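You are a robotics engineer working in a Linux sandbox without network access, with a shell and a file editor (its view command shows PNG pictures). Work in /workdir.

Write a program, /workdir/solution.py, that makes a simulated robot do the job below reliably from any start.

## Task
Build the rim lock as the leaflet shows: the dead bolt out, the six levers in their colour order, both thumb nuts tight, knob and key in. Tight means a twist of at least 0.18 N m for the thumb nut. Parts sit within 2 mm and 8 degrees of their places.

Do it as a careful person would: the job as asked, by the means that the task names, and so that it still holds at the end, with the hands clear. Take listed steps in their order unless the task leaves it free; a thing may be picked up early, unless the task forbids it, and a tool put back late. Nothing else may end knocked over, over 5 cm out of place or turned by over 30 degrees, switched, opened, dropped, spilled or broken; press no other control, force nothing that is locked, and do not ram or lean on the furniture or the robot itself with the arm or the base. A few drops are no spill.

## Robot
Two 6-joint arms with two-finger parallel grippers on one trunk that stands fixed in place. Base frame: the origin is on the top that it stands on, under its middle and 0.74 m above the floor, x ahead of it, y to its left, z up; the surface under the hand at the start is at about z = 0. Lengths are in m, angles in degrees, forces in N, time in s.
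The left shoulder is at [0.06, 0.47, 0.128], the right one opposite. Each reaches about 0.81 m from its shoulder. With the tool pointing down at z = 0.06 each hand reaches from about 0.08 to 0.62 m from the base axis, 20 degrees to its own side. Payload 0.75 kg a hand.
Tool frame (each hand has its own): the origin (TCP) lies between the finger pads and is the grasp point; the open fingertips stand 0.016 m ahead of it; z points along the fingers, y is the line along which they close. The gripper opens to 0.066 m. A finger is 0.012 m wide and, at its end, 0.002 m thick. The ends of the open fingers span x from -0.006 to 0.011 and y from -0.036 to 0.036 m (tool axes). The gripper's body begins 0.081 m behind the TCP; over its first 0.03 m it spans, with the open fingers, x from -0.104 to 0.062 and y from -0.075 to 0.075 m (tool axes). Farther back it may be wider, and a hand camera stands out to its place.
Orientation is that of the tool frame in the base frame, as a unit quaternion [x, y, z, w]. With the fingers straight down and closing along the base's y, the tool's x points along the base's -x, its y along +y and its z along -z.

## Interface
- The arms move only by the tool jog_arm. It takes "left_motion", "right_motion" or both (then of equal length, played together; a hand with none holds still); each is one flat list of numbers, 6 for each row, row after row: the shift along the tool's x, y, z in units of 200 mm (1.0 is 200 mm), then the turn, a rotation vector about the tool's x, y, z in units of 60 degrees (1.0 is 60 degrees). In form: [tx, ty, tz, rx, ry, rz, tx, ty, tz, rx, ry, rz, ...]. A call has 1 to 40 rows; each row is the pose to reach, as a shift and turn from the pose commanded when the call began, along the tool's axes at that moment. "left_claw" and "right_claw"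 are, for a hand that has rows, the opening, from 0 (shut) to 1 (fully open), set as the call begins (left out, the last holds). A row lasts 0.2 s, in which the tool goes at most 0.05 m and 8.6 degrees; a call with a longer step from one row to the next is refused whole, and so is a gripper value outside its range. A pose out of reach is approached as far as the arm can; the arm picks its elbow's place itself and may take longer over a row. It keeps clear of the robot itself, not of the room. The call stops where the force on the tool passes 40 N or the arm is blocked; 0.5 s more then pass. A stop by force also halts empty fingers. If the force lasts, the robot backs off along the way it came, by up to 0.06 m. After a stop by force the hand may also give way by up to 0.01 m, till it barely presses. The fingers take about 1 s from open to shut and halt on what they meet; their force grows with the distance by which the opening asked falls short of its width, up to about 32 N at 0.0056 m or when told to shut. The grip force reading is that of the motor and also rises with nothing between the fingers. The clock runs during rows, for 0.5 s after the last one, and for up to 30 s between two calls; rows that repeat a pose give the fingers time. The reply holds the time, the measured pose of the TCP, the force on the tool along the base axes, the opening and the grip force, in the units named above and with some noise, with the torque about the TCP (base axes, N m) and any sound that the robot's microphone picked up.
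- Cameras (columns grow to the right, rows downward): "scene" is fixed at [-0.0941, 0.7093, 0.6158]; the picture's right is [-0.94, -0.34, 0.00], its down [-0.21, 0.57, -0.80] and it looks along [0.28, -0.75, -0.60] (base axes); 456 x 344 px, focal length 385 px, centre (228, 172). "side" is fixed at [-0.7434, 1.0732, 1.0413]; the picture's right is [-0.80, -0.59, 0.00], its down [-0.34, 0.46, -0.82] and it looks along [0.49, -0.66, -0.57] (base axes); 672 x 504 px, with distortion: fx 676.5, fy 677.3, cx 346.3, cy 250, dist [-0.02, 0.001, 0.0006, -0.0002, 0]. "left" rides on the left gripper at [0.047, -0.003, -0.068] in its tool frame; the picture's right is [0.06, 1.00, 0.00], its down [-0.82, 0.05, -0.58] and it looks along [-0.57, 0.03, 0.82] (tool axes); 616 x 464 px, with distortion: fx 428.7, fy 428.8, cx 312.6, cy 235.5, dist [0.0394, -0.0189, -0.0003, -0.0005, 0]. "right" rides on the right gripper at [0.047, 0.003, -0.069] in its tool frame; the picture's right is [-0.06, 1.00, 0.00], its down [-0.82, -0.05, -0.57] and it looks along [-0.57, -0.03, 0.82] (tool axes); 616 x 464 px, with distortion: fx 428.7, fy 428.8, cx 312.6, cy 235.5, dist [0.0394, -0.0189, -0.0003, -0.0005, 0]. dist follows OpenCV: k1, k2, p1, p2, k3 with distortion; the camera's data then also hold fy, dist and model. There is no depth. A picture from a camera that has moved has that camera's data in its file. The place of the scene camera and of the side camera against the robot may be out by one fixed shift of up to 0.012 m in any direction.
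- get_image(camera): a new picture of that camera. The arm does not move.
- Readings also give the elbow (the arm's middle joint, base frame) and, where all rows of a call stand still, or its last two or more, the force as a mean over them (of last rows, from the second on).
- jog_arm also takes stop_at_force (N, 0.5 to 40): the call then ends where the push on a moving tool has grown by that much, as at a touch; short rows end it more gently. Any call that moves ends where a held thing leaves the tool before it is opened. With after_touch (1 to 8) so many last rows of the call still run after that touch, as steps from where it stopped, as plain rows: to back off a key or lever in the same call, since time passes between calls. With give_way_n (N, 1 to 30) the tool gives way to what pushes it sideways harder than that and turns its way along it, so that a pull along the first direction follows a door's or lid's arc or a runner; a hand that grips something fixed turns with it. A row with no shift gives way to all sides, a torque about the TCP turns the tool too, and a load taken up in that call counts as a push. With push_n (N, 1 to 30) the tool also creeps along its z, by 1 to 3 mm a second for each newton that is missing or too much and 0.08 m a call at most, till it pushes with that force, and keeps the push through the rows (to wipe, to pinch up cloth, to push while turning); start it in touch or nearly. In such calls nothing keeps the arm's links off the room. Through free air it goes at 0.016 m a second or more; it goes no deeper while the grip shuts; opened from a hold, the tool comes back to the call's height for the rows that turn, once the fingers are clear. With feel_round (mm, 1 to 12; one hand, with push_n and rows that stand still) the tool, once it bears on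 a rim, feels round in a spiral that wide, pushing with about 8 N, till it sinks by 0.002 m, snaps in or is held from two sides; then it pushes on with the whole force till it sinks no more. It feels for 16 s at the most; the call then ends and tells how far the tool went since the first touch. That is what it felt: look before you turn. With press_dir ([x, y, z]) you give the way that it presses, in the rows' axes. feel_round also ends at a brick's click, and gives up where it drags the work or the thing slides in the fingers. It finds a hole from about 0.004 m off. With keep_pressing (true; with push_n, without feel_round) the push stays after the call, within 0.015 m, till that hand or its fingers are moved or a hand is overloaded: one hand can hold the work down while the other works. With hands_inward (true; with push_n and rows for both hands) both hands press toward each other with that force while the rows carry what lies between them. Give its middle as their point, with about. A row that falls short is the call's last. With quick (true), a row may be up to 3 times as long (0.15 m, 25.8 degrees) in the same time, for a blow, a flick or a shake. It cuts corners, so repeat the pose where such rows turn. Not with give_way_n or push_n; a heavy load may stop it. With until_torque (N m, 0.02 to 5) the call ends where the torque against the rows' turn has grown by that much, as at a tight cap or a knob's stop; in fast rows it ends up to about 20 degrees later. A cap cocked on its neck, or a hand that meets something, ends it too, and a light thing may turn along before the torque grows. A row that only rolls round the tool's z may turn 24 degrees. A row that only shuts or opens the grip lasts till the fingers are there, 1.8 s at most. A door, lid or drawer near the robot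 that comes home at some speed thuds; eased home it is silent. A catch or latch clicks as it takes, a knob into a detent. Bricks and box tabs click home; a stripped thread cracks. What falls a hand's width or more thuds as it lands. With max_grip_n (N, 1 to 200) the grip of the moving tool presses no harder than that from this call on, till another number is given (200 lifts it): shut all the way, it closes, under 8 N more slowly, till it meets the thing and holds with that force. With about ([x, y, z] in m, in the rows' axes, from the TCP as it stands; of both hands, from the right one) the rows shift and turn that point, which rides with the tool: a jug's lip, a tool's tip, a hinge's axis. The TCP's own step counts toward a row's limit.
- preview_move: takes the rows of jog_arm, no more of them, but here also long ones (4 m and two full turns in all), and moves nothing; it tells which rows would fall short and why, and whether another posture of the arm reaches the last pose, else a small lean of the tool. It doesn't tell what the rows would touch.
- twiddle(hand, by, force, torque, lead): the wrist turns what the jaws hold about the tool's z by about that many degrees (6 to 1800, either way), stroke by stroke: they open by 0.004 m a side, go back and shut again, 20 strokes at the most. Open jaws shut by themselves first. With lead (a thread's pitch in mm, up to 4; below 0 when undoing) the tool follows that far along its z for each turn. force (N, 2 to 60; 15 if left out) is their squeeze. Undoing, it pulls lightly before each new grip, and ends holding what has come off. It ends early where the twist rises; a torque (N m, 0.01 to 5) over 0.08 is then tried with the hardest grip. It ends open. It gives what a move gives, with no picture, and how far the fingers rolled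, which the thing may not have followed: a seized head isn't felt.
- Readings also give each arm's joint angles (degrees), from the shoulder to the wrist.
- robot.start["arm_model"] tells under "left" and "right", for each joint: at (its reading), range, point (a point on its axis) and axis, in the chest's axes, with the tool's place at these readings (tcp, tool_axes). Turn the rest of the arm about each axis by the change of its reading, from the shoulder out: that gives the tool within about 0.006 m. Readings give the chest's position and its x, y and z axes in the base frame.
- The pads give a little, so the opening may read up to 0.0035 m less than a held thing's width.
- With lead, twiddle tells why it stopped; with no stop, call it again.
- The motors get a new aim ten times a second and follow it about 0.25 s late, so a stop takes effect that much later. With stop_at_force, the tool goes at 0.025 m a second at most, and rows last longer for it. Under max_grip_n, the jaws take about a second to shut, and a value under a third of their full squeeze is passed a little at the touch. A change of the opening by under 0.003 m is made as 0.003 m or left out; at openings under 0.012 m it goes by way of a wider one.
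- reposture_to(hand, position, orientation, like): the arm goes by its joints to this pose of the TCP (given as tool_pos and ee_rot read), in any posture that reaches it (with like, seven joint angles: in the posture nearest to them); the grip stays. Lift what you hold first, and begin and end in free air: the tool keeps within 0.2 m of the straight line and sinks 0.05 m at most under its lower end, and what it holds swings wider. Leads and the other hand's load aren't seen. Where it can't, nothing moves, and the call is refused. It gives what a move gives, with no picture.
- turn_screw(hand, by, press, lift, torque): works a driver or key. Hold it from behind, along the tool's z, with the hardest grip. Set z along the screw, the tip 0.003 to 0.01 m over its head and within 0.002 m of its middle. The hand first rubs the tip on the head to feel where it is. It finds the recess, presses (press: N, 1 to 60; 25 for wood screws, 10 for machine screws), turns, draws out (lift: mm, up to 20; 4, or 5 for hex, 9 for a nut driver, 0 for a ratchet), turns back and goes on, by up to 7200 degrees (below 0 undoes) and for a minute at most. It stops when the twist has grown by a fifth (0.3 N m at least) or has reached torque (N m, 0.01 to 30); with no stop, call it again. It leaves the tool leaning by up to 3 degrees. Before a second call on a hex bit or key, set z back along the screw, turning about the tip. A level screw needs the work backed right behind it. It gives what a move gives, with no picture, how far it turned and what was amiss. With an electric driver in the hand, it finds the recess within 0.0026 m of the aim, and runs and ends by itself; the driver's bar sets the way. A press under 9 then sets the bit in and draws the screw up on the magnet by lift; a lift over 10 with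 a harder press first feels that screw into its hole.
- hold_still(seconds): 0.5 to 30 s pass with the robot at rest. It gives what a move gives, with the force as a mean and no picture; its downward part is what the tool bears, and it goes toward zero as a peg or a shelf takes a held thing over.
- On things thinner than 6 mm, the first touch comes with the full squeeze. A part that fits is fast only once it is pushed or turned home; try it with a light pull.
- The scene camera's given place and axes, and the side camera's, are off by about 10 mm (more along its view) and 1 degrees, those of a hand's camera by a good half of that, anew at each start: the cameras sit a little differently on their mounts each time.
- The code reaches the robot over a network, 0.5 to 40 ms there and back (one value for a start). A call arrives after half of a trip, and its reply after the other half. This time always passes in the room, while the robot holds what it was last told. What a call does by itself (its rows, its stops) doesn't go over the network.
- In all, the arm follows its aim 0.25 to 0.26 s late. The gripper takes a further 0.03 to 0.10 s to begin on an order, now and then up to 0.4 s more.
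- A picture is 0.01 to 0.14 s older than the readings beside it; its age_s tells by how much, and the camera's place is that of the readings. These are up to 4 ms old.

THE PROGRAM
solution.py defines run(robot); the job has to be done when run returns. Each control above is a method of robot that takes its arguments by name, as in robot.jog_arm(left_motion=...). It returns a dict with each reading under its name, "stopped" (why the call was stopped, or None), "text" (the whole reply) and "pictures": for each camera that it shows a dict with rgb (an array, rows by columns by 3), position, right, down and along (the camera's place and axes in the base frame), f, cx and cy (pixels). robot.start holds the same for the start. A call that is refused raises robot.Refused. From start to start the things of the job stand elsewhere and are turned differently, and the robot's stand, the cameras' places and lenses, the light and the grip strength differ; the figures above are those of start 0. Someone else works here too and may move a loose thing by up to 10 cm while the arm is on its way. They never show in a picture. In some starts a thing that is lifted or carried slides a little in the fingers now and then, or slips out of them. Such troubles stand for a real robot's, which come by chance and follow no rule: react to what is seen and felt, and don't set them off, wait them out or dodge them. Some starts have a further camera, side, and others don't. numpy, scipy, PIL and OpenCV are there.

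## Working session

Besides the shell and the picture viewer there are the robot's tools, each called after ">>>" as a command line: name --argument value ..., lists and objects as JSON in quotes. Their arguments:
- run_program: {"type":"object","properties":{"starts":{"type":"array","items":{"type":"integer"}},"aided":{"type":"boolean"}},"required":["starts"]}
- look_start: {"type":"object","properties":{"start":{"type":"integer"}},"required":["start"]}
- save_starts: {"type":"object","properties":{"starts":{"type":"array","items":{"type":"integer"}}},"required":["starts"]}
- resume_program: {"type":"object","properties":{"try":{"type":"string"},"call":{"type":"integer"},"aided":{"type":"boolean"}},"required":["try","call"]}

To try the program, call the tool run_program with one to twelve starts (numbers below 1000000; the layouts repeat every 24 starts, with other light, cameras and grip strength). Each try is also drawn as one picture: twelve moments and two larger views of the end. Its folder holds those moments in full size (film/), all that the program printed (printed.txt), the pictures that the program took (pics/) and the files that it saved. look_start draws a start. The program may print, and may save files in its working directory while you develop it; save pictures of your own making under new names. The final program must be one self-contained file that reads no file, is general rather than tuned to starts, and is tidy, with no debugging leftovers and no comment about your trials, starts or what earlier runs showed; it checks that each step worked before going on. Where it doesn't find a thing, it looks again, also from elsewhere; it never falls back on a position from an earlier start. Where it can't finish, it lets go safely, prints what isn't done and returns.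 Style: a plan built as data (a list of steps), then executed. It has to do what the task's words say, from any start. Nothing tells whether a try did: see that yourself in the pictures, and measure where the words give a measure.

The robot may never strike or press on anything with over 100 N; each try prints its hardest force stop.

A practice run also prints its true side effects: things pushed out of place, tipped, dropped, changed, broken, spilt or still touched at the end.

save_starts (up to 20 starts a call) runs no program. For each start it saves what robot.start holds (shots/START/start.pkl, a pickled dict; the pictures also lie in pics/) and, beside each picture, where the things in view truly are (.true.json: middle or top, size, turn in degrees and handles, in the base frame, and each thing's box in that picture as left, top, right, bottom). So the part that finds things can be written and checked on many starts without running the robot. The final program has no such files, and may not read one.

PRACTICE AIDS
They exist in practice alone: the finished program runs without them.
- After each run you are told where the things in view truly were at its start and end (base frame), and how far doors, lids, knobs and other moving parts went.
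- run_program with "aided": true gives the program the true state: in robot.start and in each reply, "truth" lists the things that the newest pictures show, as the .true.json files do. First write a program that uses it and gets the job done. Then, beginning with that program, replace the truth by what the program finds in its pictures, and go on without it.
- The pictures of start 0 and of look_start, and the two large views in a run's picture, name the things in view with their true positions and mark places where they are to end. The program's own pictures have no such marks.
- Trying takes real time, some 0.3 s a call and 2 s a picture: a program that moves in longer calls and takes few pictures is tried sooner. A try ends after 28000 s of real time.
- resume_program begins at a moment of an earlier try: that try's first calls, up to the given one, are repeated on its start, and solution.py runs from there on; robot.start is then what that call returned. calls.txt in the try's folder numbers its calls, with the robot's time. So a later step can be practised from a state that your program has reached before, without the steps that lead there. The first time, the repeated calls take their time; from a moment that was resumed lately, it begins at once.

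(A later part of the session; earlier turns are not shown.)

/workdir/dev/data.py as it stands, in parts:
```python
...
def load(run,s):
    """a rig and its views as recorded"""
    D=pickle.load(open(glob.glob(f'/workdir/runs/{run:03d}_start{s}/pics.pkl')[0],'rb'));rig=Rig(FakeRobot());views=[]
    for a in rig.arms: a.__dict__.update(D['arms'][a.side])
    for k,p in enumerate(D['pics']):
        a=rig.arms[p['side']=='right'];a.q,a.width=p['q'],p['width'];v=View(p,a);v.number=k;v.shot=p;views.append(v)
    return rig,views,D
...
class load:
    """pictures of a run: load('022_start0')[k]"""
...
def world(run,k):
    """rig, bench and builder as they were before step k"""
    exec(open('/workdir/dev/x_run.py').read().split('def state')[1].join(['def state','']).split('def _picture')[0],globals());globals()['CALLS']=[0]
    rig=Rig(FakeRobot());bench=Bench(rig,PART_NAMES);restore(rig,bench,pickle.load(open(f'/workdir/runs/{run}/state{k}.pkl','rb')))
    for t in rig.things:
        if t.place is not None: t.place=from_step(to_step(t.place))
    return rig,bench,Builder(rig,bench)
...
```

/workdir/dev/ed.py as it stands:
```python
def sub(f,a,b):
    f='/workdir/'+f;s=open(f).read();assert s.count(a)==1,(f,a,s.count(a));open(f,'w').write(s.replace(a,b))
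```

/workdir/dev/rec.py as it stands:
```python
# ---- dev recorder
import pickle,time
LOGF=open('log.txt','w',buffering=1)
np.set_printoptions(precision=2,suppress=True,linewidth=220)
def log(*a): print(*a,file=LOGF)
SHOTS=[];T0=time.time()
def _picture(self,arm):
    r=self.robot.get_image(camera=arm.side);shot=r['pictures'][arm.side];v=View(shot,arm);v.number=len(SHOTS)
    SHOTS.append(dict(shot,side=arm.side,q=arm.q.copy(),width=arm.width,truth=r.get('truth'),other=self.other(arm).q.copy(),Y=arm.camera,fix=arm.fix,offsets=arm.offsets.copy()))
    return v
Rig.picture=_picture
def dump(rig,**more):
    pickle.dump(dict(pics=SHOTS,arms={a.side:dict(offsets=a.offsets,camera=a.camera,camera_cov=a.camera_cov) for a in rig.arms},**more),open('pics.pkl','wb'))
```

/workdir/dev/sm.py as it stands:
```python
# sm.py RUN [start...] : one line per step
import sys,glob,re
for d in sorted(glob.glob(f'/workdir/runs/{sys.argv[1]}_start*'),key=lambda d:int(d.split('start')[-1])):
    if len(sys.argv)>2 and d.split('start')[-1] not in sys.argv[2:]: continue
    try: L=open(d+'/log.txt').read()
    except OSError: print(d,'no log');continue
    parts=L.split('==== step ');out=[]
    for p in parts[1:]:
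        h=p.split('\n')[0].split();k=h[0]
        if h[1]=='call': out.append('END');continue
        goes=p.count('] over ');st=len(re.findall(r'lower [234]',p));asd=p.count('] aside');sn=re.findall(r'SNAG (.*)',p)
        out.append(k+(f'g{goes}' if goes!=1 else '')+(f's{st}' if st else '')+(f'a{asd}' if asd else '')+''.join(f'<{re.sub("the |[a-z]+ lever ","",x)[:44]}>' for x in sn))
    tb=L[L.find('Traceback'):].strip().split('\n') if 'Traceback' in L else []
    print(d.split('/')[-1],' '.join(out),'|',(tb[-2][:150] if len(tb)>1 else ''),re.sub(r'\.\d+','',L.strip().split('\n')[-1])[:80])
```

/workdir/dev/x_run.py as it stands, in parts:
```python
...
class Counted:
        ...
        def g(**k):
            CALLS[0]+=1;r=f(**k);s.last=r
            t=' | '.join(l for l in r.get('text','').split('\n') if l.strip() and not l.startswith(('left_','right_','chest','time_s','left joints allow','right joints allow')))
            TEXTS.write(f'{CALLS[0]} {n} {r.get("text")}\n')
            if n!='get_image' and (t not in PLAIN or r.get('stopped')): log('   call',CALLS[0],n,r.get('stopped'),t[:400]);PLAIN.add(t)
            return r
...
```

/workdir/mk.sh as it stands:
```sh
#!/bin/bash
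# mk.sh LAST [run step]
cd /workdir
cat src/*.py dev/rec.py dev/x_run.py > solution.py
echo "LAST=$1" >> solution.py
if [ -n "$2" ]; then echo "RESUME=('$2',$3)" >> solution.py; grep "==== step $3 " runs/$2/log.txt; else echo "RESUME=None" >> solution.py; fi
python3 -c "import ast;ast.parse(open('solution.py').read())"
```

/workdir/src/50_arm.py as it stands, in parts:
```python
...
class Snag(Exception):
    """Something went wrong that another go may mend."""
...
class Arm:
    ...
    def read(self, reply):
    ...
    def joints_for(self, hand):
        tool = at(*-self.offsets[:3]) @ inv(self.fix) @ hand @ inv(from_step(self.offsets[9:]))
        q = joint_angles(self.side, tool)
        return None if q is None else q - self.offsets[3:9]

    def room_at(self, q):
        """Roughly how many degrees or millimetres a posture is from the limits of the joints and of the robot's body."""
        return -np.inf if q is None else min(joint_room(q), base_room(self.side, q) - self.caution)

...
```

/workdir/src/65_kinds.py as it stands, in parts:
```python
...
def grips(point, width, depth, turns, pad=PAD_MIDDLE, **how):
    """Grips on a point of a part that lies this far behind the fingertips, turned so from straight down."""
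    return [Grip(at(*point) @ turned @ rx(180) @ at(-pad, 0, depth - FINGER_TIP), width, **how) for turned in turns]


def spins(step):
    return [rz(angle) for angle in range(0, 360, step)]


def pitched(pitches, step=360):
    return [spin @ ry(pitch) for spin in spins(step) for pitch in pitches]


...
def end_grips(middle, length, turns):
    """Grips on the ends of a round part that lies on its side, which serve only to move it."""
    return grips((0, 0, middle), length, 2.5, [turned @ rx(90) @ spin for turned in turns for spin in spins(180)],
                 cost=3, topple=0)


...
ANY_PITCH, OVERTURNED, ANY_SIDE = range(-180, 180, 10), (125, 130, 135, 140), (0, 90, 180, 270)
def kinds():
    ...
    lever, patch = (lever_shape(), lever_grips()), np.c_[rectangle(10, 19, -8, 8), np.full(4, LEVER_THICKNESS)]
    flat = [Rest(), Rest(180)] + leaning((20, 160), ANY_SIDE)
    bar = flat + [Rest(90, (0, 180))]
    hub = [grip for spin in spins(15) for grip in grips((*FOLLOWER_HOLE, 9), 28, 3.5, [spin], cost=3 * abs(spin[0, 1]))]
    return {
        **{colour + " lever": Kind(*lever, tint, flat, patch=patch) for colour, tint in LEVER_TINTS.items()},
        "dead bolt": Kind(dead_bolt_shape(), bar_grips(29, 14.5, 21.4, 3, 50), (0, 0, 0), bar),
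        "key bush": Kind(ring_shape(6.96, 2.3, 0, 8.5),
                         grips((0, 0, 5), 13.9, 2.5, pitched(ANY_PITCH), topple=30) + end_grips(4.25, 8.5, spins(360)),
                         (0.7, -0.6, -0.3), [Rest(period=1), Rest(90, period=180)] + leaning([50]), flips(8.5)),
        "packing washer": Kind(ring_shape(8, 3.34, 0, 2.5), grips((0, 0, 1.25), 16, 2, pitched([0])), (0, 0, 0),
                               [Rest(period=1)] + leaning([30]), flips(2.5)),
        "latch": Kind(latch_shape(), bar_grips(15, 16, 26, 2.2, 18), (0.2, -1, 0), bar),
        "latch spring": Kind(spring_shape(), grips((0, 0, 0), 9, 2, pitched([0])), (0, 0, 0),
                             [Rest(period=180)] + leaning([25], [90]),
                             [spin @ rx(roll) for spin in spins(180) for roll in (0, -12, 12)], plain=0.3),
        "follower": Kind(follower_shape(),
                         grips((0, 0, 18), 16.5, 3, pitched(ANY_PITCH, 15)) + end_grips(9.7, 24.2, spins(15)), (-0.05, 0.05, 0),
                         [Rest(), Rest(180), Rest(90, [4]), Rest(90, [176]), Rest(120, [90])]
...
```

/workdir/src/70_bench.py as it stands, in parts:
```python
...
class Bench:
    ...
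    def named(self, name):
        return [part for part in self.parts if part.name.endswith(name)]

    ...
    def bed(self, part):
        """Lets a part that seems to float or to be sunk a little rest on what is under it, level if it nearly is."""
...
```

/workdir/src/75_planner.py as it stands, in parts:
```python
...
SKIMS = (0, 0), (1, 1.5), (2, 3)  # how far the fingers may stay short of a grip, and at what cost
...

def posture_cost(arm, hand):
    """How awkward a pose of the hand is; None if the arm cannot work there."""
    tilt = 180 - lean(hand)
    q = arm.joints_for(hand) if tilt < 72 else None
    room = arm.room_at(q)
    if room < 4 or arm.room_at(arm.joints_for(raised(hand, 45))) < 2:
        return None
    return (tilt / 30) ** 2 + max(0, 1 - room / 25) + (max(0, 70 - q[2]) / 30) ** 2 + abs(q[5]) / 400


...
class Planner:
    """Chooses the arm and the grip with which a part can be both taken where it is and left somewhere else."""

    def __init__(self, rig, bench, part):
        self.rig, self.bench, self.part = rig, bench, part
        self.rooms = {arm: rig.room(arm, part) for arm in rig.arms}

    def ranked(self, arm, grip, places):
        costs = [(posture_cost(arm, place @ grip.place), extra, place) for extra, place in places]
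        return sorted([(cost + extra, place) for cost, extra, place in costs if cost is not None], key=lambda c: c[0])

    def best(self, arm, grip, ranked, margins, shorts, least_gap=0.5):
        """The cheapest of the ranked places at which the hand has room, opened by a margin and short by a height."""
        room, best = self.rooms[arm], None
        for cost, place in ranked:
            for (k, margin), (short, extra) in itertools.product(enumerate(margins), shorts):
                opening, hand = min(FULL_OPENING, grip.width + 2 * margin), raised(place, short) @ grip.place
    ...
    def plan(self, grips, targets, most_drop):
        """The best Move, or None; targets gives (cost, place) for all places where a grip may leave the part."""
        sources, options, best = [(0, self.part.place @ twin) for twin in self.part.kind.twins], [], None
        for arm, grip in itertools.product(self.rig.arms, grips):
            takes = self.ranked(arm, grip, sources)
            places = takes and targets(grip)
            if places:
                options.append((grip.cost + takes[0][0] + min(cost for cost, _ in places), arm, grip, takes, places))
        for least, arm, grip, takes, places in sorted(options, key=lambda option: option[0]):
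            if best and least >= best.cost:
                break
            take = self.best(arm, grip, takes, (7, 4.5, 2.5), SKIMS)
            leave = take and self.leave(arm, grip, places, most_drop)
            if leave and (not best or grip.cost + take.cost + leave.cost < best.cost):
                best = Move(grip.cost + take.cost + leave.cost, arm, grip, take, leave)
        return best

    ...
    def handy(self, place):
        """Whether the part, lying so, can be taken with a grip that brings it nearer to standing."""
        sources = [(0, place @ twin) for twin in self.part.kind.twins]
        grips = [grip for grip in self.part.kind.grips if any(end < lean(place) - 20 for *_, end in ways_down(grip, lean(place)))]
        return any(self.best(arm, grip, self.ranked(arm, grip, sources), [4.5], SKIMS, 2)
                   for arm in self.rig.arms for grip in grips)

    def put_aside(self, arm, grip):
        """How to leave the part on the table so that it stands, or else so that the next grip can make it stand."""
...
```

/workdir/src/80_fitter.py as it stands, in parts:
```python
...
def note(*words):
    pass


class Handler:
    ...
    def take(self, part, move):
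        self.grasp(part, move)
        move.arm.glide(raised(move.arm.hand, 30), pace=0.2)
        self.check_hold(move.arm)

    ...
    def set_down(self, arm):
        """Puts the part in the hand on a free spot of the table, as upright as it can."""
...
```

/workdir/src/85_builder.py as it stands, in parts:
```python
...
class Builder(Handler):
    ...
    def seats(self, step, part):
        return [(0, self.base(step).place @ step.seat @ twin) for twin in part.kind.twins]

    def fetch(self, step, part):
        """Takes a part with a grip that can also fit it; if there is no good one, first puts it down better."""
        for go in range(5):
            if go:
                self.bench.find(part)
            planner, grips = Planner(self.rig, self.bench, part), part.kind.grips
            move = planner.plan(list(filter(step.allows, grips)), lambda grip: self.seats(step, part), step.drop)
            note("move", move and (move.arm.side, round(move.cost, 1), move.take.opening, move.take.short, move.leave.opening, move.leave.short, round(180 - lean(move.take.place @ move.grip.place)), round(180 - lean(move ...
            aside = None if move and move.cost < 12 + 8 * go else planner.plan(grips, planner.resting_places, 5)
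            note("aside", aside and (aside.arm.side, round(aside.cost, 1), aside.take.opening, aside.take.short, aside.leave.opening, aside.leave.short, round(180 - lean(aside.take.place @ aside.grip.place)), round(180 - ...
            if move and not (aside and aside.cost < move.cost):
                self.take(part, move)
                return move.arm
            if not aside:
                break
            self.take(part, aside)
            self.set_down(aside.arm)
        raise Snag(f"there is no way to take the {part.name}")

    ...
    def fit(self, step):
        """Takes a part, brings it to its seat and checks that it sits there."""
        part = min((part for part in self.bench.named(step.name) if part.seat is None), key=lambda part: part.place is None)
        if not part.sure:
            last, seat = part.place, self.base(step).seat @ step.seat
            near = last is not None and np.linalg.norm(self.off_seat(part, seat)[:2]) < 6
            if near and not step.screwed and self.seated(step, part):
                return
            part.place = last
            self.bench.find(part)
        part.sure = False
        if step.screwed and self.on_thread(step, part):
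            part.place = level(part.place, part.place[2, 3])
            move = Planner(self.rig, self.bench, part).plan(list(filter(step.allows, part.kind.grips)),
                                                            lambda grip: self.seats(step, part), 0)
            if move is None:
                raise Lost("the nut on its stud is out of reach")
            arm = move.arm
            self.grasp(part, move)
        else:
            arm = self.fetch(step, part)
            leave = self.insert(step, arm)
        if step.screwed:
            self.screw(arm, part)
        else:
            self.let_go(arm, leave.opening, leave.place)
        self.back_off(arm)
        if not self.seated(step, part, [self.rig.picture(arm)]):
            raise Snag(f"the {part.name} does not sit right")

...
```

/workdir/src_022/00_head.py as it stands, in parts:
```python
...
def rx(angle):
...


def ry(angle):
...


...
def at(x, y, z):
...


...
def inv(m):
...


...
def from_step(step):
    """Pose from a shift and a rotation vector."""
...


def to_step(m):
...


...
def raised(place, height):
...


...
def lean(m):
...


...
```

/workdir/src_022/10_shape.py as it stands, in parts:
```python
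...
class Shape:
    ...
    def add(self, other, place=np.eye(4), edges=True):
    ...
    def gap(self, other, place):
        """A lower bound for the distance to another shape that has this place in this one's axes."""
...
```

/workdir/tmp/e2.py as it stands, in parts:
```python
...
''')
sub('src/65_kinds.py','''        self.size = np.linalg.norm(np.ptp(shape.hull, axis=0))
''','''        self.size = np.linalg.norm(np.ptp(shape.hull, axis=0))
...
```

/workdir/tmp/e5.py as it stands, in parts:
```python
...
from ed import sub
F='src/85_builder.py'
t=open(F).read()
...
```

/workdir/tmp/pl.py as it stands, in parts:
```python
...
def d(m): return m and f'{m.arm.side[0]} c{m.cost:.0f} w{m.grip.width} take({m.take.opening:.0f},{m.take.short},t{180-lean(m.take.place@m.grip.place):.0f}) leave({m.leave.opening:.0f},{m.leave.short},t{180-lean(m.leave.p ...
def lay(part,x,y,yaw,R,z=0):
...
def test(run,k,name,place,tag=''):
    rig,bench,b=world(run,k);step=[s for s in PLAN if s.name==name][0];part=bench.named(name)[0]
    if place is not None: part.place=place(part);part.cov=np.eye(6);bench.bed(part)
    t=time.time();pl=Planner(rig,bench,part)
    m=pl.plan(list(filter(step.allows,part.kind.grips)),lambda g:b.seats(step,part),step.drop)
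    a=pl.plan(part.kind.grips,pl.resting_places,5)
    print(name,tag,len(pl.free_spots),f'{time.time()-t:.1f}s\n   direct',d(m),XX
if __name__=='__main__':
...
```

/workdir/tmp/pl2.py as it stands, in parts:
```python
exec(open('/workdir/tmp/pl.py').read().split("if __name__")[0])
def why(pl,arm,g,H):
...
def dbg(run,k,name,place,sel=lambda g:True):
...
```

```bash
cd /workdir && python3 - <<'E'
L=open('tmp/pl.py').read().split('\n')
L[11]="""    t1=time.time();r=a and pl.put_aside(a.arm,a.grip)
    print(name,tag,len(pl.free_spots),f'{t1-t:.1f}s {time.time()-t1:.1f}s | direct',d(m),'| aside',d(a),r and (round(lean(r.place)),r.place[:2,3].round(),bool(lean(r.place)>a.grip.topple+1 and pl.handy(r.place))),flush=True)"""
open('tmp/pl.py','w').write('\n'.join(L))
E
python3 tmp/pl.py
```

```text
key bush  8 13.8s 0.0s | direct None | aside None None
follower  8 1.1s 0.0s | direct None | aside None None
follower  8 1.0s 0.1s | direct r c2 w16.5 take(30,0,t11) leave(22,0,t10,l0) | aside r c2 w16.5 take(30,0,t11) leave(22,0,t10,l0) (0, array([311.,  11.]), False)
latch  4 0.6s 0.0s | direct l c4 w26 take(40,0,t0) leave(30,9.5,t0,l0) | aside l c0 w26 take(40,0,t0) leave(32,0,t0,l0) (0, array([280.,  15.]), False)
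red lever flat 10 5 2.0s 0.1s | direct l c5 w24 take(38,2,t0) leave(30,1.5,t0,l0) | aside r c7 w24 take(38,2,t0) leave(30,5,t0,l0) (0, array([328.,  33.]), False)
red lever flat 130 5 1.5s 0.1s | direct r c6 w24 take(38,2,t0) leave(30,1.5,t0,l0) | aside r c7 w24 take(38,2,t0) leave(30,5,t0,l0) (0, array([292.,  33.]), False)
red lever flat 250 5 2.0s 0.3s | direct r c6 w24 take(38,2,t0) leave(30,1.5,t0,l0) | aside l c8 w24 take(38,2,t0) leave(30,5,t0,l0) (0, array([292.,  33.]), False)
red lever flipped 10 5 1.6s 2.2s | direct None | aside r c47 w24 take(38,2,t0) leave(30,5,t0,l180) (180, array([328.,  33.]), False)
red lever flipped 130 5 1.2s 2.2s | direct None | aside r c47 w24 take(38,2,t0) leave(30,5,t0,l180) (180, array([292.,  33.]), False)
red lever flipped 250 5 1.7s 0.7s | direct None | aside l c41 w24 take(38,2,t45) leave(30,0,t47,l88) (88, array([310.,  17.]), True)
latch flipped 10 3 0.7s 0.3s | direct None | aside l c46 w26 take(40,0,t0) leave(32,0,t0,l180) (180, array([310.,  15.]), True)
latch flipped 130 3 0.8s 0.0s | direct None | aside None None
latch flipped 250 3 0.7s 0.2s | direct None | aside r c45 w26 take(40,0,t0) leave(32,0,t0,l180) (180, array([310.,  15.]), True)
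latch side 10 3 1.4s 0.1s | direct None | aside l c15 w17.5 take(32,0,t0) leave(24,0,t46,l44) (44, array([299., 135.]), False)
latch side 130 3 1.5s 0.3s | direct None | aside r c16 w17.5 take(22,0,t0) leave(24,0,t46,l44) (44, array([295., 139.]), False)
latch side 250 3 0.9s 0.1s | direct None | aside r c14 w17.5 take(32,0,t0) leave(24,0,t46,l44) (44, array([295., 139.]), False)
dead bolt flipped 10 3 0.8s 0.6s | direct None | aside r c47 w21.4 take(35,0,t0) leave(27,0,t0,l180) (180, array([310.,  15.]), True)
dead bolt flipped 130 3 0.8s 0.3s | direct None | aside r c47 w21.4 take(35,0,t0) leave(27,0,t0,l180) (180, array([310.,  15.]), True)
dead bolt flipped 250 3 0.8s 0.0s | direct None | aside None None
dead bolt side 10 3 1.4s 0.1s | direct None | aside l c15 w17.5 take(32,0,t0) leave(24,0,t46,l44) (44, array([310.,  12.]), False)
dead bolt side 130 3 1.4s 0.1s | direct None | aside l c15 w17.5 take(32,0,t0) leave(24,0,t46,l44) (44, array([310.,  12.]), False)
dead bolt side 250 3 0.7s 0.0s | direct None | aside None None
packing washer  10 8 2.7s 0.2s | direct r c5 w16 take(30,2,t0) leave(22,0,t0,l0) | aside l c5 w16 take(30,2,t0) leave(22,3,t0,l0) (0, array([310.,  15.]), False)
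packing washer  130 8 2.7s 0.2s | direct r c5 w16 take(30,2,t0) leave(22,0,t0,l0) | aside l c5 w16 take(30,2,t0) leave(22,3,t0,l0) (0, array([310.,  15.]), False)
packing washer  250 8 2.6s 0.2s | direct r c5 w16 take(30,2,t0) leave(22,0,t0,l0) | aside l c5 w16 take(30,2,t0) leave(22,3,t0,l0) (0, array([310.,  15.]), False)
key lying 10 5 0.8s 0.6s | direct None | aside l c46 w27.8 take(42,0,t0) leave(34,1.5,t0,l90) (90, array([310., -15.]), True)
key lying 130 5 0.9s 0.0s | direct None | aside None None
key lying 250 5 1.0s 0.4s | direct None | aside r c45 w27.8 take(42,0,t0) leave(34,1.5,t0,l90) (90, array([310., -15.]), True)
key lying 10 5 1.1s 0.0s | direct None | aside None None
key lying 130 5 0.9s 0.0s | direct None | aside None None
key lying 250 5 0.9s 0.1s | direct None | aside l c46 w27.8 take(42,0,t0) leave(34,1.5,t0,l90) (90, array([310., -15.]), True)
thumb nut flipped 10 8 5.2s 0.1s | direct None | aside l c35 w24.9 take(39,0,t40) leave(31,0,t52,l88) (88, array([310.,  21.]), True)
thumb nut flipped 130 8 4.4s 0.1s | direct None | aside l c35 w24.9 take(39,0,t40) leave(31,0,t52,l88) (88, array([310.,  21.]), True)
thumb nut flipped 250 8 4.4s 0.1s | direct None | aside l c35 w24.9 take(39,0,t40) leave(31,0,t52,l88) (88, array([310.,  21.]), True)
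follower flipped 10 8 6.9s 14.6s | direct None | aside l c42 w16.5 take(30,0,t0) leave(22,1.5,t0,l180) (180, array([313.,  12.]), False)
follower flipped 130 8 5.9s 0.2s | direct None | aside l c42 w16.5 take(30,2,t30) leave(22,5,t62,l88) (88, array([312.,  25.]), True)
follower flipped 250 8 6.9s 10.8s | direct None | aside l c42 w16.5 take(30,0,t0) leave(22,1.5,t0,l180) (180, array([312.,  12.]), False)
cover  10 3 0.7s 0.0s | direct l c0 w28 take(42,0,t0) leave(34,0,t0,l0) | aside l c4 w28 take(42,0,t0) leave(34,0,t0,l0) (0, array([310.,  15.]), False)
cover  130 3 1.2s 0.0s | direct l c3 w28 take(42,0,t0) leave(34,0,t0,l0) | aside r c6 w28 take(42,0,t0) leave(34,0,t0,l0) (0, array([310.,  15.]), False)
cover  250 3 0.7s 0.0s | direct r c0 w28 take(42,0,t0) leave(34,0,t0,l0) | aside r c4 w28 take(42,0,t0) leave(34,0,t0,l0) (0, array([310.,  15.]), False)
latch spring  10 8 0.8s 0.0s | direct r c1 w9 take(23,0,t0) leave(15,0,t12,l12) | aside l c1 w9 take(23,0,t0) leave(15,0,t0,l0) (0, array([310.,  15.]), False)
latch spring  130 8 0.9s 0.0s | direct l c1 w9 take(14,0,t0) leave(15,0,t12,l12) | aside l c2 w9 take(14,0,t0) leave(15,0,t0,l0) (0, array([310.,  15.]), False)
latch spring  250 8 0.8s 0.0s | direct r c1 w9 take(23,0,t0) leave(15,0,t12,l12) | aside l c1 w9 take(23,0,t0) leave(15,0,t0,l0) (0, array([310.,  15.]), False)
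```

```bash
cd /workdir && sed -i 's/sources), \[4.5\], SKIMS, 2)/sources), [4.5], SKIMS)/' src/75_planner.py && cat > tmp/q.py <<'E'
exec(open('/workdir/tmp/pl2.py').read().split("if __name__=='__main__':\n  dbg")[0])
dbg('022_start4',7,'key bush',lambda p:from_step([267.09,-340.51,5.27,4.94,122.13,130.91]),lambda g:g.topple==0 or abs(abs(g.pitch)-90)<15)
dbg('022_start6',11,'follower',lambda p:from_step([173.39,-362.5,8.78,7.53,-127.19,126.65]),lambda g:g.topple==0)
dbg('022_start0',9,'latch',lambda p:lay(p,300,-10,130,rx(180)))
dbg('022_start0',13,'key',lambda p:lay(p,300,-10,130,ry(90)))
dbg('022_start0',13,'key',lambda p:lay(p,300,-10,10,ry(-90)))
E
python3 tmp/q.py | grep -v "left pitch"
```

```text
key bush 38
   right pitch -100 [-13.   0.  -1.] [(6, 42.0, '-2.9 peg strip/1'), (14, 32.0, '-1.7 peg strip/0')] leave (40.9, 86, 0)
   right pitch -90 [-14.   0.   1.] [(4, 36.0, '-2.3 peg strip/1'), (4, 37.0, '-1.8 peg strip/1')] leave (40.5, 86, 0)
   right pitch -80 [-14.   0.   4.] [(6, 41.0, '-3.2 peg strip/1'), (14, 33.0, '-0.8 peg strip/1')] leave None
   right pitch 80 [13.  0. 11.] [(6, 42.0, '-3.9 peg strip/8'), (14, 32.0, '-0.2 peg strip/0')] leave (9.4, 28, 1.5)
   right pitch 90 [14.  0.  9.] [(4, 37.0, '-2.9 peg strip/1'), (4, 36.0, '-0.8 peg strip/1')] leave (40.3, 86, 0)
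   right pitch 100 [14.  0.  6.] [(6, 40.0, '-1.8 peg strip/1'), (14, 33.0, '-2.2 peg strip/1')] leave (40.7, 86, 0)
   right pitch 0 [ -4. -14.   4.] [(4, 23.0, '-5.3 peg strip/7'), (4, 37.0, '-5.4 peg strip/0')] leave (40.3, 86, 0)
   right pitch -117 [  4. -14.   4.] [(4, 37.0, '-5.4 peg strip/0'), (4, 23.0, '-5.3 peg strip/7')] leave (40.3, 86, 0)
follower 632
   right pitch 0 [ -4. -14.  10.] [(4, -21.0, '5.4 stand/7')] leave (40.4, 90, 0)
   right pitch -117 [  4. -14.  10.] [(4, -27.0, '4.4 stand/17')] leave (40.4, 90, 0)
   right pitch 0 [  0. -14.  10.] [(11, -35.0, '-0.9 stand/16')] leave (40.4, 90, 0)
   right pitch -117 [  7. -12.  10.] [(11, -42.0, '-4.1 stand/16')] leave (40.4, 90, 0)
   right pitch 0 [  4. -14.  10.] [(26, -50.0, '-23.6 stand/14')] leave (40.4, 90, 0)
   right pitch -117 [ 10. -10.  10.] [(26, -56.0, '-29.7 stand/14')] leave (40.4, 90, 0)
   right pitch 0 [  7. -12.  10.] [(41, -67.0, '-36.1 stand/14')] leave (40.4, 90, 0)
   right pitch -117 [12. -7. 10.] [(41, -72.0, '-36.1 stand/14')] leave (40.4, 90, 0)
   right pitch 0 [ 10. -10.  10.] [(56, -76.0, '-50.7 stand/14')] leave (40.4, 90, 0)
   right pitch -117 [14. -4. 10.] [(56, -79.0, '-54.9 stand/14')] leave (40.4, 90, 0)
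   right pitch 0 [-12.  -7.  10.] [(49, 5.0, '-11.3 stand/17')] leave (40.4, 90, 0)
   right pitch -117 [ -7. -12.  10.] [(49, 1.0, '2.8 stand/0')] leave (40.4, 90, 0)
   right pitch 0 [-10. -10.  10.] [(34, 4.0, '3.4 stand/7')] leave (40.4, 90, 0)
   right pitch -117 [ -4. -14.  10.] [(34, -1.0, '3.4 stand/0')] leave (40.4, 90, 0)
   right pitch 0 [ -7. -12.  10.] [(19, -5.0, '4.2 stand/7')] leave (40.4, 90, 0)
   right pitch -117 [ -0. -14.  10.] [(19, -10.0, '4.2 stand/0')] leave (40.4, 90, 0)
latch 16
   right pitch 180 [19.  0. -8.] [(0, 29.0, '-2.0 knob/6')] leave (42.6, 180, 0)
   right pitch -180 [11. -0. -8.] [(0, 30.0, '-5.0 knob/13')] leave (42.4, 180, 0)
   right pitch 125 [31.  0.  4.] [(55, None, '-27.5 stand/17')] leave (15.4, 68, 0)
   right pitch -125 [27. -0. -2.] [(55, None, '-17.9 case/13')] leave (15.3, 68, 0)
   right pitch 130 [31.  0.  3.] [(50, None, '-19.2 case/6')] leave (16.8, 68, 0)
   right pitch -130 [26. -0. -3.] [(50, None, '-13.7 case/13')] leave (17.3, 68, 0)
   right pitch 135 [30.  0.  2.] [(45, None, '-14.7 case/6')] leave (18.5, 68, 0)
   right pitch -135 [25. -0. -3.] [(45, -1.0, '-9.6 case/13')] leave (21.1, 68, 7)
   right pitch 140 [29.  0.  1.] [(40, 3.0, '-10.2 case/6')] leave (33.5, 88, 0)
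   right pitch -140 [24. -0. -4.] [(40, 6.0, '-5.6 case/13')] leave (33.5, 88, 0)
key 16
   right pitch -45 [-15.   0.  55.] [(45, -0.0, '-15.2 cover/13')] leave (5.3, 8, 0)
   right pitch 45 [-10.  -0.  60.] [(45, None, '-20.2 cover/6')] leave (5.2, 8, 0)
   right pitch -40 [-14.   0.  56.] [(50, None, '-19.5 cover/13')] leave (4.5, 8, 0)
   right pitch 40 [-8. -0. 61.] [(50, None, '-25.0 cover/6')] leave (4.4, 8, 0)
   right pitch -90 [-15.   0.  46.] [(0, 29.0, '-4.3 knob/13')] leave (41.8, 90, 1.5)
   right pitch 90 [-15.  -0.  53.] [(0, 28.0, '0.1 knob/6')] leave (42.0, 90, 1.5)
key 16
   right pitch 40 [ 8.  0. 61.] [(50, 36.0, '-25.0 cover/13')] leave (4.4, 8, 0)
   right pitch -40 [14. -0. 56.] [(50, 37.0, '-22.4 cover/15')] leave (4.5, 8, 0)
   right pitch 45 [10.  0. 60.] [(45, 38.0, '-22.3 knob/6')] leave (5.2, 8, 0)
   right pitch -45 [15. -0. 55.] [(45, 38.0, '-22.3 knob/13')] leave (5.3, 8, 0)
   right pitch 90 [15.  0. 53.] [(0, 33.0, '-20.5 knob/6')] leave (42.0, 90, 1.5)
   right pitch -90 [15. -0. 46.] [(0, 32.0, '-16.1 knob/13')] leave (41.8, 90, 1.5)
```

```bash
cd /workdir && cat > tmp/q.py <<'E'
exec(open('/workdir/tmp/pl2.py').read().split("if __name__=='__main__':\n  dbg")[0])
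rig,bench,b=world('022_start4',7)
print(to_step(bench.boards[3].place),to_step(bench.case.place))
part=bench.named('key bush')[0];part.place=from_step([267.09,-340.51,5.27,4.94,122.13,130.91]);part.cov=np.eye(6);bench.bed(part)
print((inv(bench.boards[3].place)@part.place@at(0,0,4.25)).round(2), bench.boards[3].shape.gap(part.shape,inv(bench.boards[3].place)@part.place))
seen=set()
for f in glob.glob(f'shots/4/pics/*.true.json'):
    d=json.load(open(f));d=d if isinstance(d,list) else d.get('things',d)
    for t in d:
        if t['name'] not in seen and any(k in t['name'] for k in('strip','bush','case')): seen.add(t['name']);print(t)
E
python3 tmp/q.py; grep -n "inspect" runs/022_start4/log.txt; python3 dev/sm.py 022
```

```text
[ 261.64 -236.24   12.     -0.     -0.    -93.12] [191.72 -12.41  33.5    0.     0.   -89.98]
[[ 0.07 -0.   -1.   99.58]
 [ 0.    1.   -0.   11.1 ]
 [ 1.   -0.    0.07 -4.77]
 [ 0.    0.    0.    1.  ]] -0.13832925951749075
{'name': 'key bush', 'centre': [0.261, -0.334, 0.007], 'size': [0.014, 0.014, 0.009], 'yaw': 177.0, 'tilt': 90, 'foot_top_z': [-0.003, 0.016], 'box': [517, 324, 526, 333]}
157:[273 p64] inspect key bush 1 False False
158:[275 p65] inspect key bush 2 0.69 [ 267.09 -340.51    5.27    4.94  122.13  130.91]
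162:[280 p66] inspect key bush 1 False False
163:[282 p67] inspect key bush 2 0.64 [ 267.08 -340.9     5.44    4.91  125.47  128.35]
167:[287 p68] inspect key bush 1 False False
168:[289 p69] inspect key bush 2 0.69 [ 267.17 -340.64    5.4     5.82  122.08  130.46]
172:[294 p70] inspect key bush 1 False False
173:[296 p71] inspect key bush 2 0.65 [ 267.3  -340.56    5.49    1.98  121.81  128.84]
177:[301 p72] inspect key bush 1 False False
178:[303 p73] inspect key bush 2 0.67 [ 267.21 -340.48    5.31    3.77  123.13  129.49]
182:[308 p74] inspect key bush 1 False False
183:[310 p75] inspect key bush 2 0.65 [ 266.96 -340.41    5.24    5.16  122.    131.27]
022_start0 0s1 1 2 3 4 5 6 7 8 9s3 10g2s6 11s1 12 13<thumb nut does not sit right> |  cpu 91 real 2083
022_start1 0s1 1 2 3 4 5 6 7 8 9s3 10 11g2s4 12 13s3a1<nut does not show between fingers><there is no way to take thumb nut> |  cpu 86 real 1275
022_start4 0s1 1 2 3 4 5 6 7g0a6<there is no way to take key bush><there is no way to take key bush><there is no way to take key bush><there is no way to take key bush><there is no way to take key bush><there is no way to take key bush> |  cpu 53 real 575
022_start6 0s1 1 2 3 4 5 6 7 8 9<latch sat badly in fingers> 10 11g0s6a6<there is no way to take follower><there is no way to take follower><there is no way to take follower><there is no way to take follower><there is no way to take follower><there is no way to take follower> |  cpu 95 real 818
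022_start13 0 1 2<slipped> |  cpu 55 real 414
022_start16 0 1 2 3 4 5 6 7 8 9g0<arm was stopped: stopped in row 8 (left hand> |  cpu 147 real 858
```

```bash
cd /workdir && python3 - <<'E'
exec(open('dev/ed.py').read())
f='src/75_planner.py'
sub(f,'''def posture_cost(arm, hand):''','''def posture_cost(arm, hand, daring=0):''')
sub(f,'''    if room < 4 or arm.room_at(arm.joints_for(raised(hand, 45))) < 2:''','''    if room < 4 - daring or arm.room_at(arm.joints_for(raised(hand, 45))) < 2:''')
sub(f,'''    """Chooses the arm and the grip with which a part can be both taken where it is and left somewhere else."""

    def __init__(self, rig, bench, part):
        self.rig, self.bench, self.part = rig, bench, part
''','''    """Chooses the arm and the grip with which a part can be both taken where it is and left somewhere else.

    daring: by how many millimetres the hand may have less room than usual when it takes the part.
    """

    def __init__(self, rig, bench, part, daring=0):
        self.rig, self.bench, self.part, self.daring = rig, bench, part, daring
''')
sub(f,"posture_cost(arm, place @ grip.place), extra","posture_cost(arm, place @ grip.place, self.daring), extra")
sub(f,"(7, 4.5, 2.5), SKIMS)","(7, 4.5, 2.5, 1.5)[:3 + (self.daring > 0)], SKIMS, 0.5 - self.daring)")
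sub('src/85_builder.py','''            planner, grips = Planner(self.rig, self.bench, part), part.kind.grips
            move = planner.plan(list(filter(step.allows, grips)), lambda grip: self.seats(step, part), step.drop)
''','''            move, aside = self.choose(step, part, 12 + 8 * go)
''')
sub('src/85_builder.py','''            aside = None if move and move.cost < 12 + 8 * go else planner.plan(grips, planner.resting_places, 5)
            note("aside", aside and (''','''            note("aside" if aside else "-", aside and (''')
sub('src/85_builder.py','''    def fetch(self, step, part):''','''    def direct(self, step, planner):
        """The best Move that takes a part straight to its seat."""
        part = planner.part
        return planner.plan(list(filter(step.allows, part.kind.grips)), lambda grip: self.seats(step, part), step.drop)

    def choose(self, step, part, good_enough):
        """The best Move to the seat and, unless that is cheap, the best one to a free spot; one of them is not None."""
        for daring in (0, 1.2, 3):
            planner = Planner(self.rig, self.bench, part, daring)
            move = self.direct(step, planner)
            aside = None if move and move.cost < good_enough else planner.plan(part.kind.grips, planner.resting_places, 5)
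            if move or aside:
                return move, aside
        raise Snag(f"there is no way to take the {part.name}")

    def fetch(self, step, part):''')
sub('src/85_builder.py','''            if not aside:
                break
            self.take(part, aside)
            self.set_down(aside.arm)
        raise Snag(f"there is no way to take the {part.name}")''','''            self.take(part, aside)
            self.set_down(aside.arm)
        raise Snag(f"the {part.name} does not come to lie well")''')
sub('src/85_builder.py','''            move = Planner(self.rig, self.bench, part).plan(list(filter(step.allows, part.kind.grips)),
                                                            lambda grip: self.seats(step, part), 0)
''','''            move = self.direct(step, Planner(self.rig, self.bench, part))
''')
sub('src/65_kinds.py','''                         grips((0, 0, 5), 13.9, 2.5, pitched(ANY_PITCH), topple=30) + end_grips(4.25, 8.5, spins(360)),
''','''                         grips((0, 0, 5), 13.9, 2.5, pitched(ANY_PITCH), topple=30) + end_grips(4.25, 8.5, spins(360))
                         + grips((0, 0, 8.5), 13.9, 2.5, pitched((-80, -65, 65, 80)), cost=3, topple=30),
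''')
s=open('tmp/pl.py').read()
a=s.index("    t=time.time();pl=Planner");e=s.index("    t1=time.time()")
s=s[:a]+'''    t=time.time();pl=Planner(rig,bench,part)
    try: m,a=b.choose(step,part,12)
    except Snag: m=a=None
'''+s[e:]
open('tmp/pl.py','w').write(s)
E
python3 tmp/pl.py | grep -v "washer\|spring\|cover\|flat"
```

```text
key bush  8 11.6s 0.7s | direct None | aside r c10 w13.9 take(28,0,t29) leave(20,0,t37,l28) (28, array([310.,   1.]), False)
follower  8 2.1s 0.7s | direct None | aside r c46 w24.2 take(33,0,t34) leave(30,0,t0,l90) (90, array([331., -40.]), True)
follower  8 0.2s 0.6s | direct r c2 w16.5 take(30,0,t11) leave(22,0,t10,l0) | aside None None
latch  4 0.1s 0.5s | direct l c4 w26 take(40,0,t0) leave(30,9.5,t0,l0) | aside None None
red lever flipped 10 5 1.5s 0.9s | direct None | aside r c47 w24 take(38,2,t0) leave(30,5,t0,l180) (180, array([310.,  40.]), True)
red lever flipped 130 5 1.3s 0.9s | direct None | aside r c47 w24 take(38,2,t0) leave(30,5,t0,l180) (180, array([335.,  15.]), True)
red lever flipped 250 5 1.9s 1.5s | direct None | aside l c41 w24 take(38,2,t45) leave(30,0,t47,l88) (88, array([310.,  17.]), True)
latch flipped 10 3 0.7s 1.0s | direct None | aside l c46 w26 take(40,0,t0) leave(32,0,t0,l180) (180, array([310.,  15.]), True)
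latch flipped 130 3 2.5s 0.7s | direct None | aside r c49 w26 take(31,0,t0) leave(32,0,t0,l180) (180, array([310.,  15.]), True)
latch flipped 250 3 0.7s 0.7s | direct None | aside r c45 w26 take(40,0,t0) leave(32,0,t0,l180) (180, array([310.,  15.]), True)
latch side 10 3 1.2s 0.7s | direct None | aside l c15 w17.5 take(32,0,t0) leave(24,0,t46,l44) (44, array([299., 135.]), False)
latch side 130 3 1.2s 0.8s | direct None | aside r c16 w17.5 take(22,0,t0) leave(24,0,t46,l44) (44, array([295., 139.]), False)
latch side 250 3 0.8s 0.7s | direct None | aside r c14 w17.5 take(32,0,t0) leave(24,0,t46,l44) (44, array([295., 139.]), False)
dead bolt flipped 10 3 0.7s 0.8s | direct None | aside r c47 w21.4 take(35,0,t0) leave(27,0,t0,l180) (180, array([310.,  15.]), True)
dead bolt flipped 130 3 0.8s 0.8s | direct None | aside r c47 w21.4 take(35,0,t0) leave(27,0,t0,l180) (180, array([310.,  15.]), True)
dead bolt flipped 250 3 2.3s 0.6s | direct None | aside None None
dead bolt side 10 3 1.2s 0.6s | direct None | aside l c15 w17.5 take(32,0,t0) leave(24,0,t46,l44) (44, array([310.,  12.]), False)
dead bolt side 130 3 1.1s 0.6s | direct None | aside l c15 w17.5 take(32,0,t0) leave(24,0,t46,l44) (44, array([310.,  12.]), False)
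dead bolt side 250 3 1.9s 0.5s | direct None | aside None None
key lying 10 5 0.8s 1.2s | direct None | aside l c46 w27.8 take(42,0,t0) leave(34,1.5,t0,l90) (90, array([310., -15.]), True)
key lying 130 5 1.9s 1.0s | direct None | aside r c47 w27.8 take(33,0,t0) leave(34,1.5,t0,l90) (90, array([310., -15.]), True)
key lying 250 5 0.9s 1.0s | direct None | aside r c45 w27.8 take(42,0,t0) leave(34,1.5,t0,l90) (90, array([310., -15.]), True)
key lying 10 5 3.1s 0.6s | direct None | aside None None
key lying 130 5 2.4s 0.6s | direct None | aside None None
key lying 250 5 0.8s 0.7s | direct None | aside l c46 w27.8 take(42,0,t0) leave(34,1.5,t0,l90) (90, array([310., -15.]), True)
thumb nut flipped 10 8 4.1s 0.7s | direct None | aside l c35 w24.9 take(39,0,t40) leave(31,0,t52,l88) (88, array([310.,  21.]), True)
thumb nut flipped 130 8 4.2s 0.7s | direct None | aside l c35 w24.9 take(39,0,t40) leave(31,0,t52,l88) (88, array([310.,  21.]), True)
thumb nut flipped 250 8 5.2s 0.7s | direct None | aside l c35 w24.9 take(39,0,t40) leave(31,0,t52,l88) (88, array([310.,  21.]), True)
follower flipped 10 8 6.4s 0.7s | direct None | aside l c42 w16.5 take(30,0,t0) leave(22,1.5,t0,l180) (180, array([313.,  12.]), True)
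follower flipped 130 8 5.1s 0.8s | direct None | aside l c42 w16.5 take(30,2,t30) leave(22,5,t62,l88) (88, array([312.,  25.]), True)
follower flipped 250 8 6.8s 0.7s | direct None | aside l c42 w16.5 take(30,0,t0) leave(22,1.5,t0,l180) (180, array([312.,  12.]), True)
```

```bash
cd /workdir && sed -i "s/asd=p.count('] aside')/asd=p.count('] aside (')/" dev/sm.py && ./mk.sh 99 && python3 -m pyflakes solution.py 2>&1 | head
```

```text
python3.13: No module named pyflakes
```

>>> run_program --starts '[4,16]' --aided true

```text
start 4: the program ran to its end; ended at 1356 s after 806 calls; force stops 0; side effects: none; picture: runs/023_start4/film.png
truly, at the start (base frame, m): dead bolt middle [0.03, -0.191, 0.031], turned -93.0 degrees; red-marked lever middle [0.115, 0.219, 0.021], turned -88.0 degrees; white-marked lever middle [0.053, 0.315, 0.021], turned -88.0 degrees; blue-marked lever middle [0.172, 0.221, 0.021], turned -88.0 degrees; black-marked lever middle [0.111, 0.317, 0.021], turned -88.0 degrees; green-marked lever middle [0.057, 0.217, 0.021], turned -88.0 degrees; purple-marked lever middle [0.169, 0.319, 0.021], turned -88.0 degrees; packing washer middle [0.143, -0.295, 0.022], turned -93.0 degrees; key bush middle [0.261, -0.334, 0.007], turned 177.0 degrees; latch bolt middle [0.086, -0.195, 0.029], turned -93.0 degrees; knob follower middle [0.287, -0.394, 0.012], turned 94.0 degrees; latch spring middle [0.025, -0.297, 0.016], turned 177.0 degrees; rim lock cover middle [0.292, 0.216, 0.03], turned -90.0 degrees; door knob middle [0.204, -0.234, 0.034], turned 15.0 degrees; pipe key middle [0.146, -0.228, 0.042], turned -93.0 degrees; thumb nut middle [0.22, -0.428, 0.007], turned 68.0 degrees
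truly, at the end (base frame, m): dead bolt middle [0.177, -0.026, 0.022], turned -91.0 degrees; red-marked lever middle [0.18, 0.005, 0.015], turned -90.0 degrees; blue-marked lever middle [0.18, 0.004, 0.02], turned -91.0 degrees; black-marked lever middle [0.18, 0.005, 0.022], turned -92.0 degrees; green-marked lever middle [0.18, 0.005, 0.025], turned -92.0 degrees; purple-marked lever middle [0.18, 0.004, 0.027], turned -90.0 degrees; packing washer middle [0.178, 0.024, 0.03], turned -83.0 degrees; key bush middle [0.153, -0.008, 0.016], turned -80.0 degrees; latch bolt middle [0.21, -0.04, 0.02], turned -90.0 degrees; knob follower middle [0.212, -0.015, 0.021], turned -92.0 degrees; latch spring middle [0.212, 0.02, 0.023], turned -1.0 degrees; rim lock cover middle [0.183, -0.01, 0.041], turned -91.0 degrees; door knob middle [0.204, -0.234, 0.034], turned 15.0 degrees; pipe key middle [0.154, -0.008, 0.05], turned -91.0 degrees; thumb nut middle [0.15, -0.057, 0.042], turned 115.0 degrees; thumb nut middle [0.151, 0.038, 0.042], turned -110.0 degrees

start 16: the program ran to its end; ended at 657 s after 431 calls; force stops 0; side effects: none; picture: runs/023_start16/film.png
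truly, at the start (base frame, m): dead bolt middle [0.234, 0.192, 0.031], turned 89.0 degrees; red-marked lever middle [0.213, -0.17, 0.021], turned 95.0 degrees; white-marked lever middle [0.28, -0.262, 0.021], turned 95.0 degrees; blue-marked lever middle [0.156, -0.175, 0.021], turned 95.0 degrees; black-marked lever middle [0.222, -0.268, 0.021], turned 95.0 degrees; green-marked lever middle [0.271, -0.165, 0.021], turned 95.0 degrees; purple-marked lever middle [0.165, -0.273, 0.021], turned 95.0 degrees; packing washer middle [0.117, 0.29, 0.022], turned 89.0 degrees; key bush middle [0.306, 0.244, 0.005], turned 166.0 degrees; latch bolt middle [0.178, 0.193, 0.029], turned 89.0 degrees; knob follower middle [0.038, 0.356, 0.012], turned -179.0 degrees; rim lock cover middle [0.016, -0.249, 0.03], turned 80.0 degrees; pipe key middle [0.116, 0.223, 0.042], turned 89.0 degrees; thumb nut middle [0.15, 0.371, 0.007], turned 24.0 degrees; thumb nut middle [0.017, 0.133, 0.019], turned -169.0 degrees; lever board middle [0.219, -0.209, 0.011], turned 95.0 degrees
truly, at the end (base frame, m): dead bolt middle [0.122, 0.025, 0.022], turned 89.0 degrees; red-marked lever middle [0.119, -0.005, 0.015], turned 92.0 degrees; white-marked lever middle [0.119, -0.006, 0.018], turned 92.0 degrees; blue-marked lever middle [0.12, -0.005, 0.02], turned 89.0 degrees; black-marked lever middle [0.12, -0.005, 0.022], turned 89.0 degrees; green-marked lever middle [0.12, -0.005, 0.025], turned 89.0 degrees; purple-marked lever middle [0.12, -0.005, 0.027], turned 89.0 degrees; packing washer middle [0.122, -0.025, 0.03], turned 64.0 degrees; key bush middle [0.146, 0.007, 0.016], turned -160.0 degrees; latch bolt middle [0.09, 0.039, 0.02], turned 90.0 degrees; knob follower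 middle [0.038, 0.356, 0.012], turned -179.0 degrees; rim lock cover middle [0.016, -0.249, 0.03], turned 80.0 degrees; door knob middle [0.022, -0.091, 0.034], turned 56.0 degrees; pipe key middle [0.116, 0.223, 0.042], turned 90.0 degrees; thumb nut middle [0.15, 0.371, 0.007], turned 24.0 degrees; thumb nut middle [0.017, 0.133, 0.019], turned -169.0 degrees
latch: the arm was stopped: stopped in row 8 (left hand): the held thing left the tool; the commanded pose is now the measured one
follower: there is no way to take the follower
follower: there is no way to take the follower
follower: there is no way to take the follower
follower: there is no way to take the follower
follower: there is no way to take the follower
follower: there is no way to take the follower
follower: there is no way to take the follower
follower: there is no way to take the follower
```

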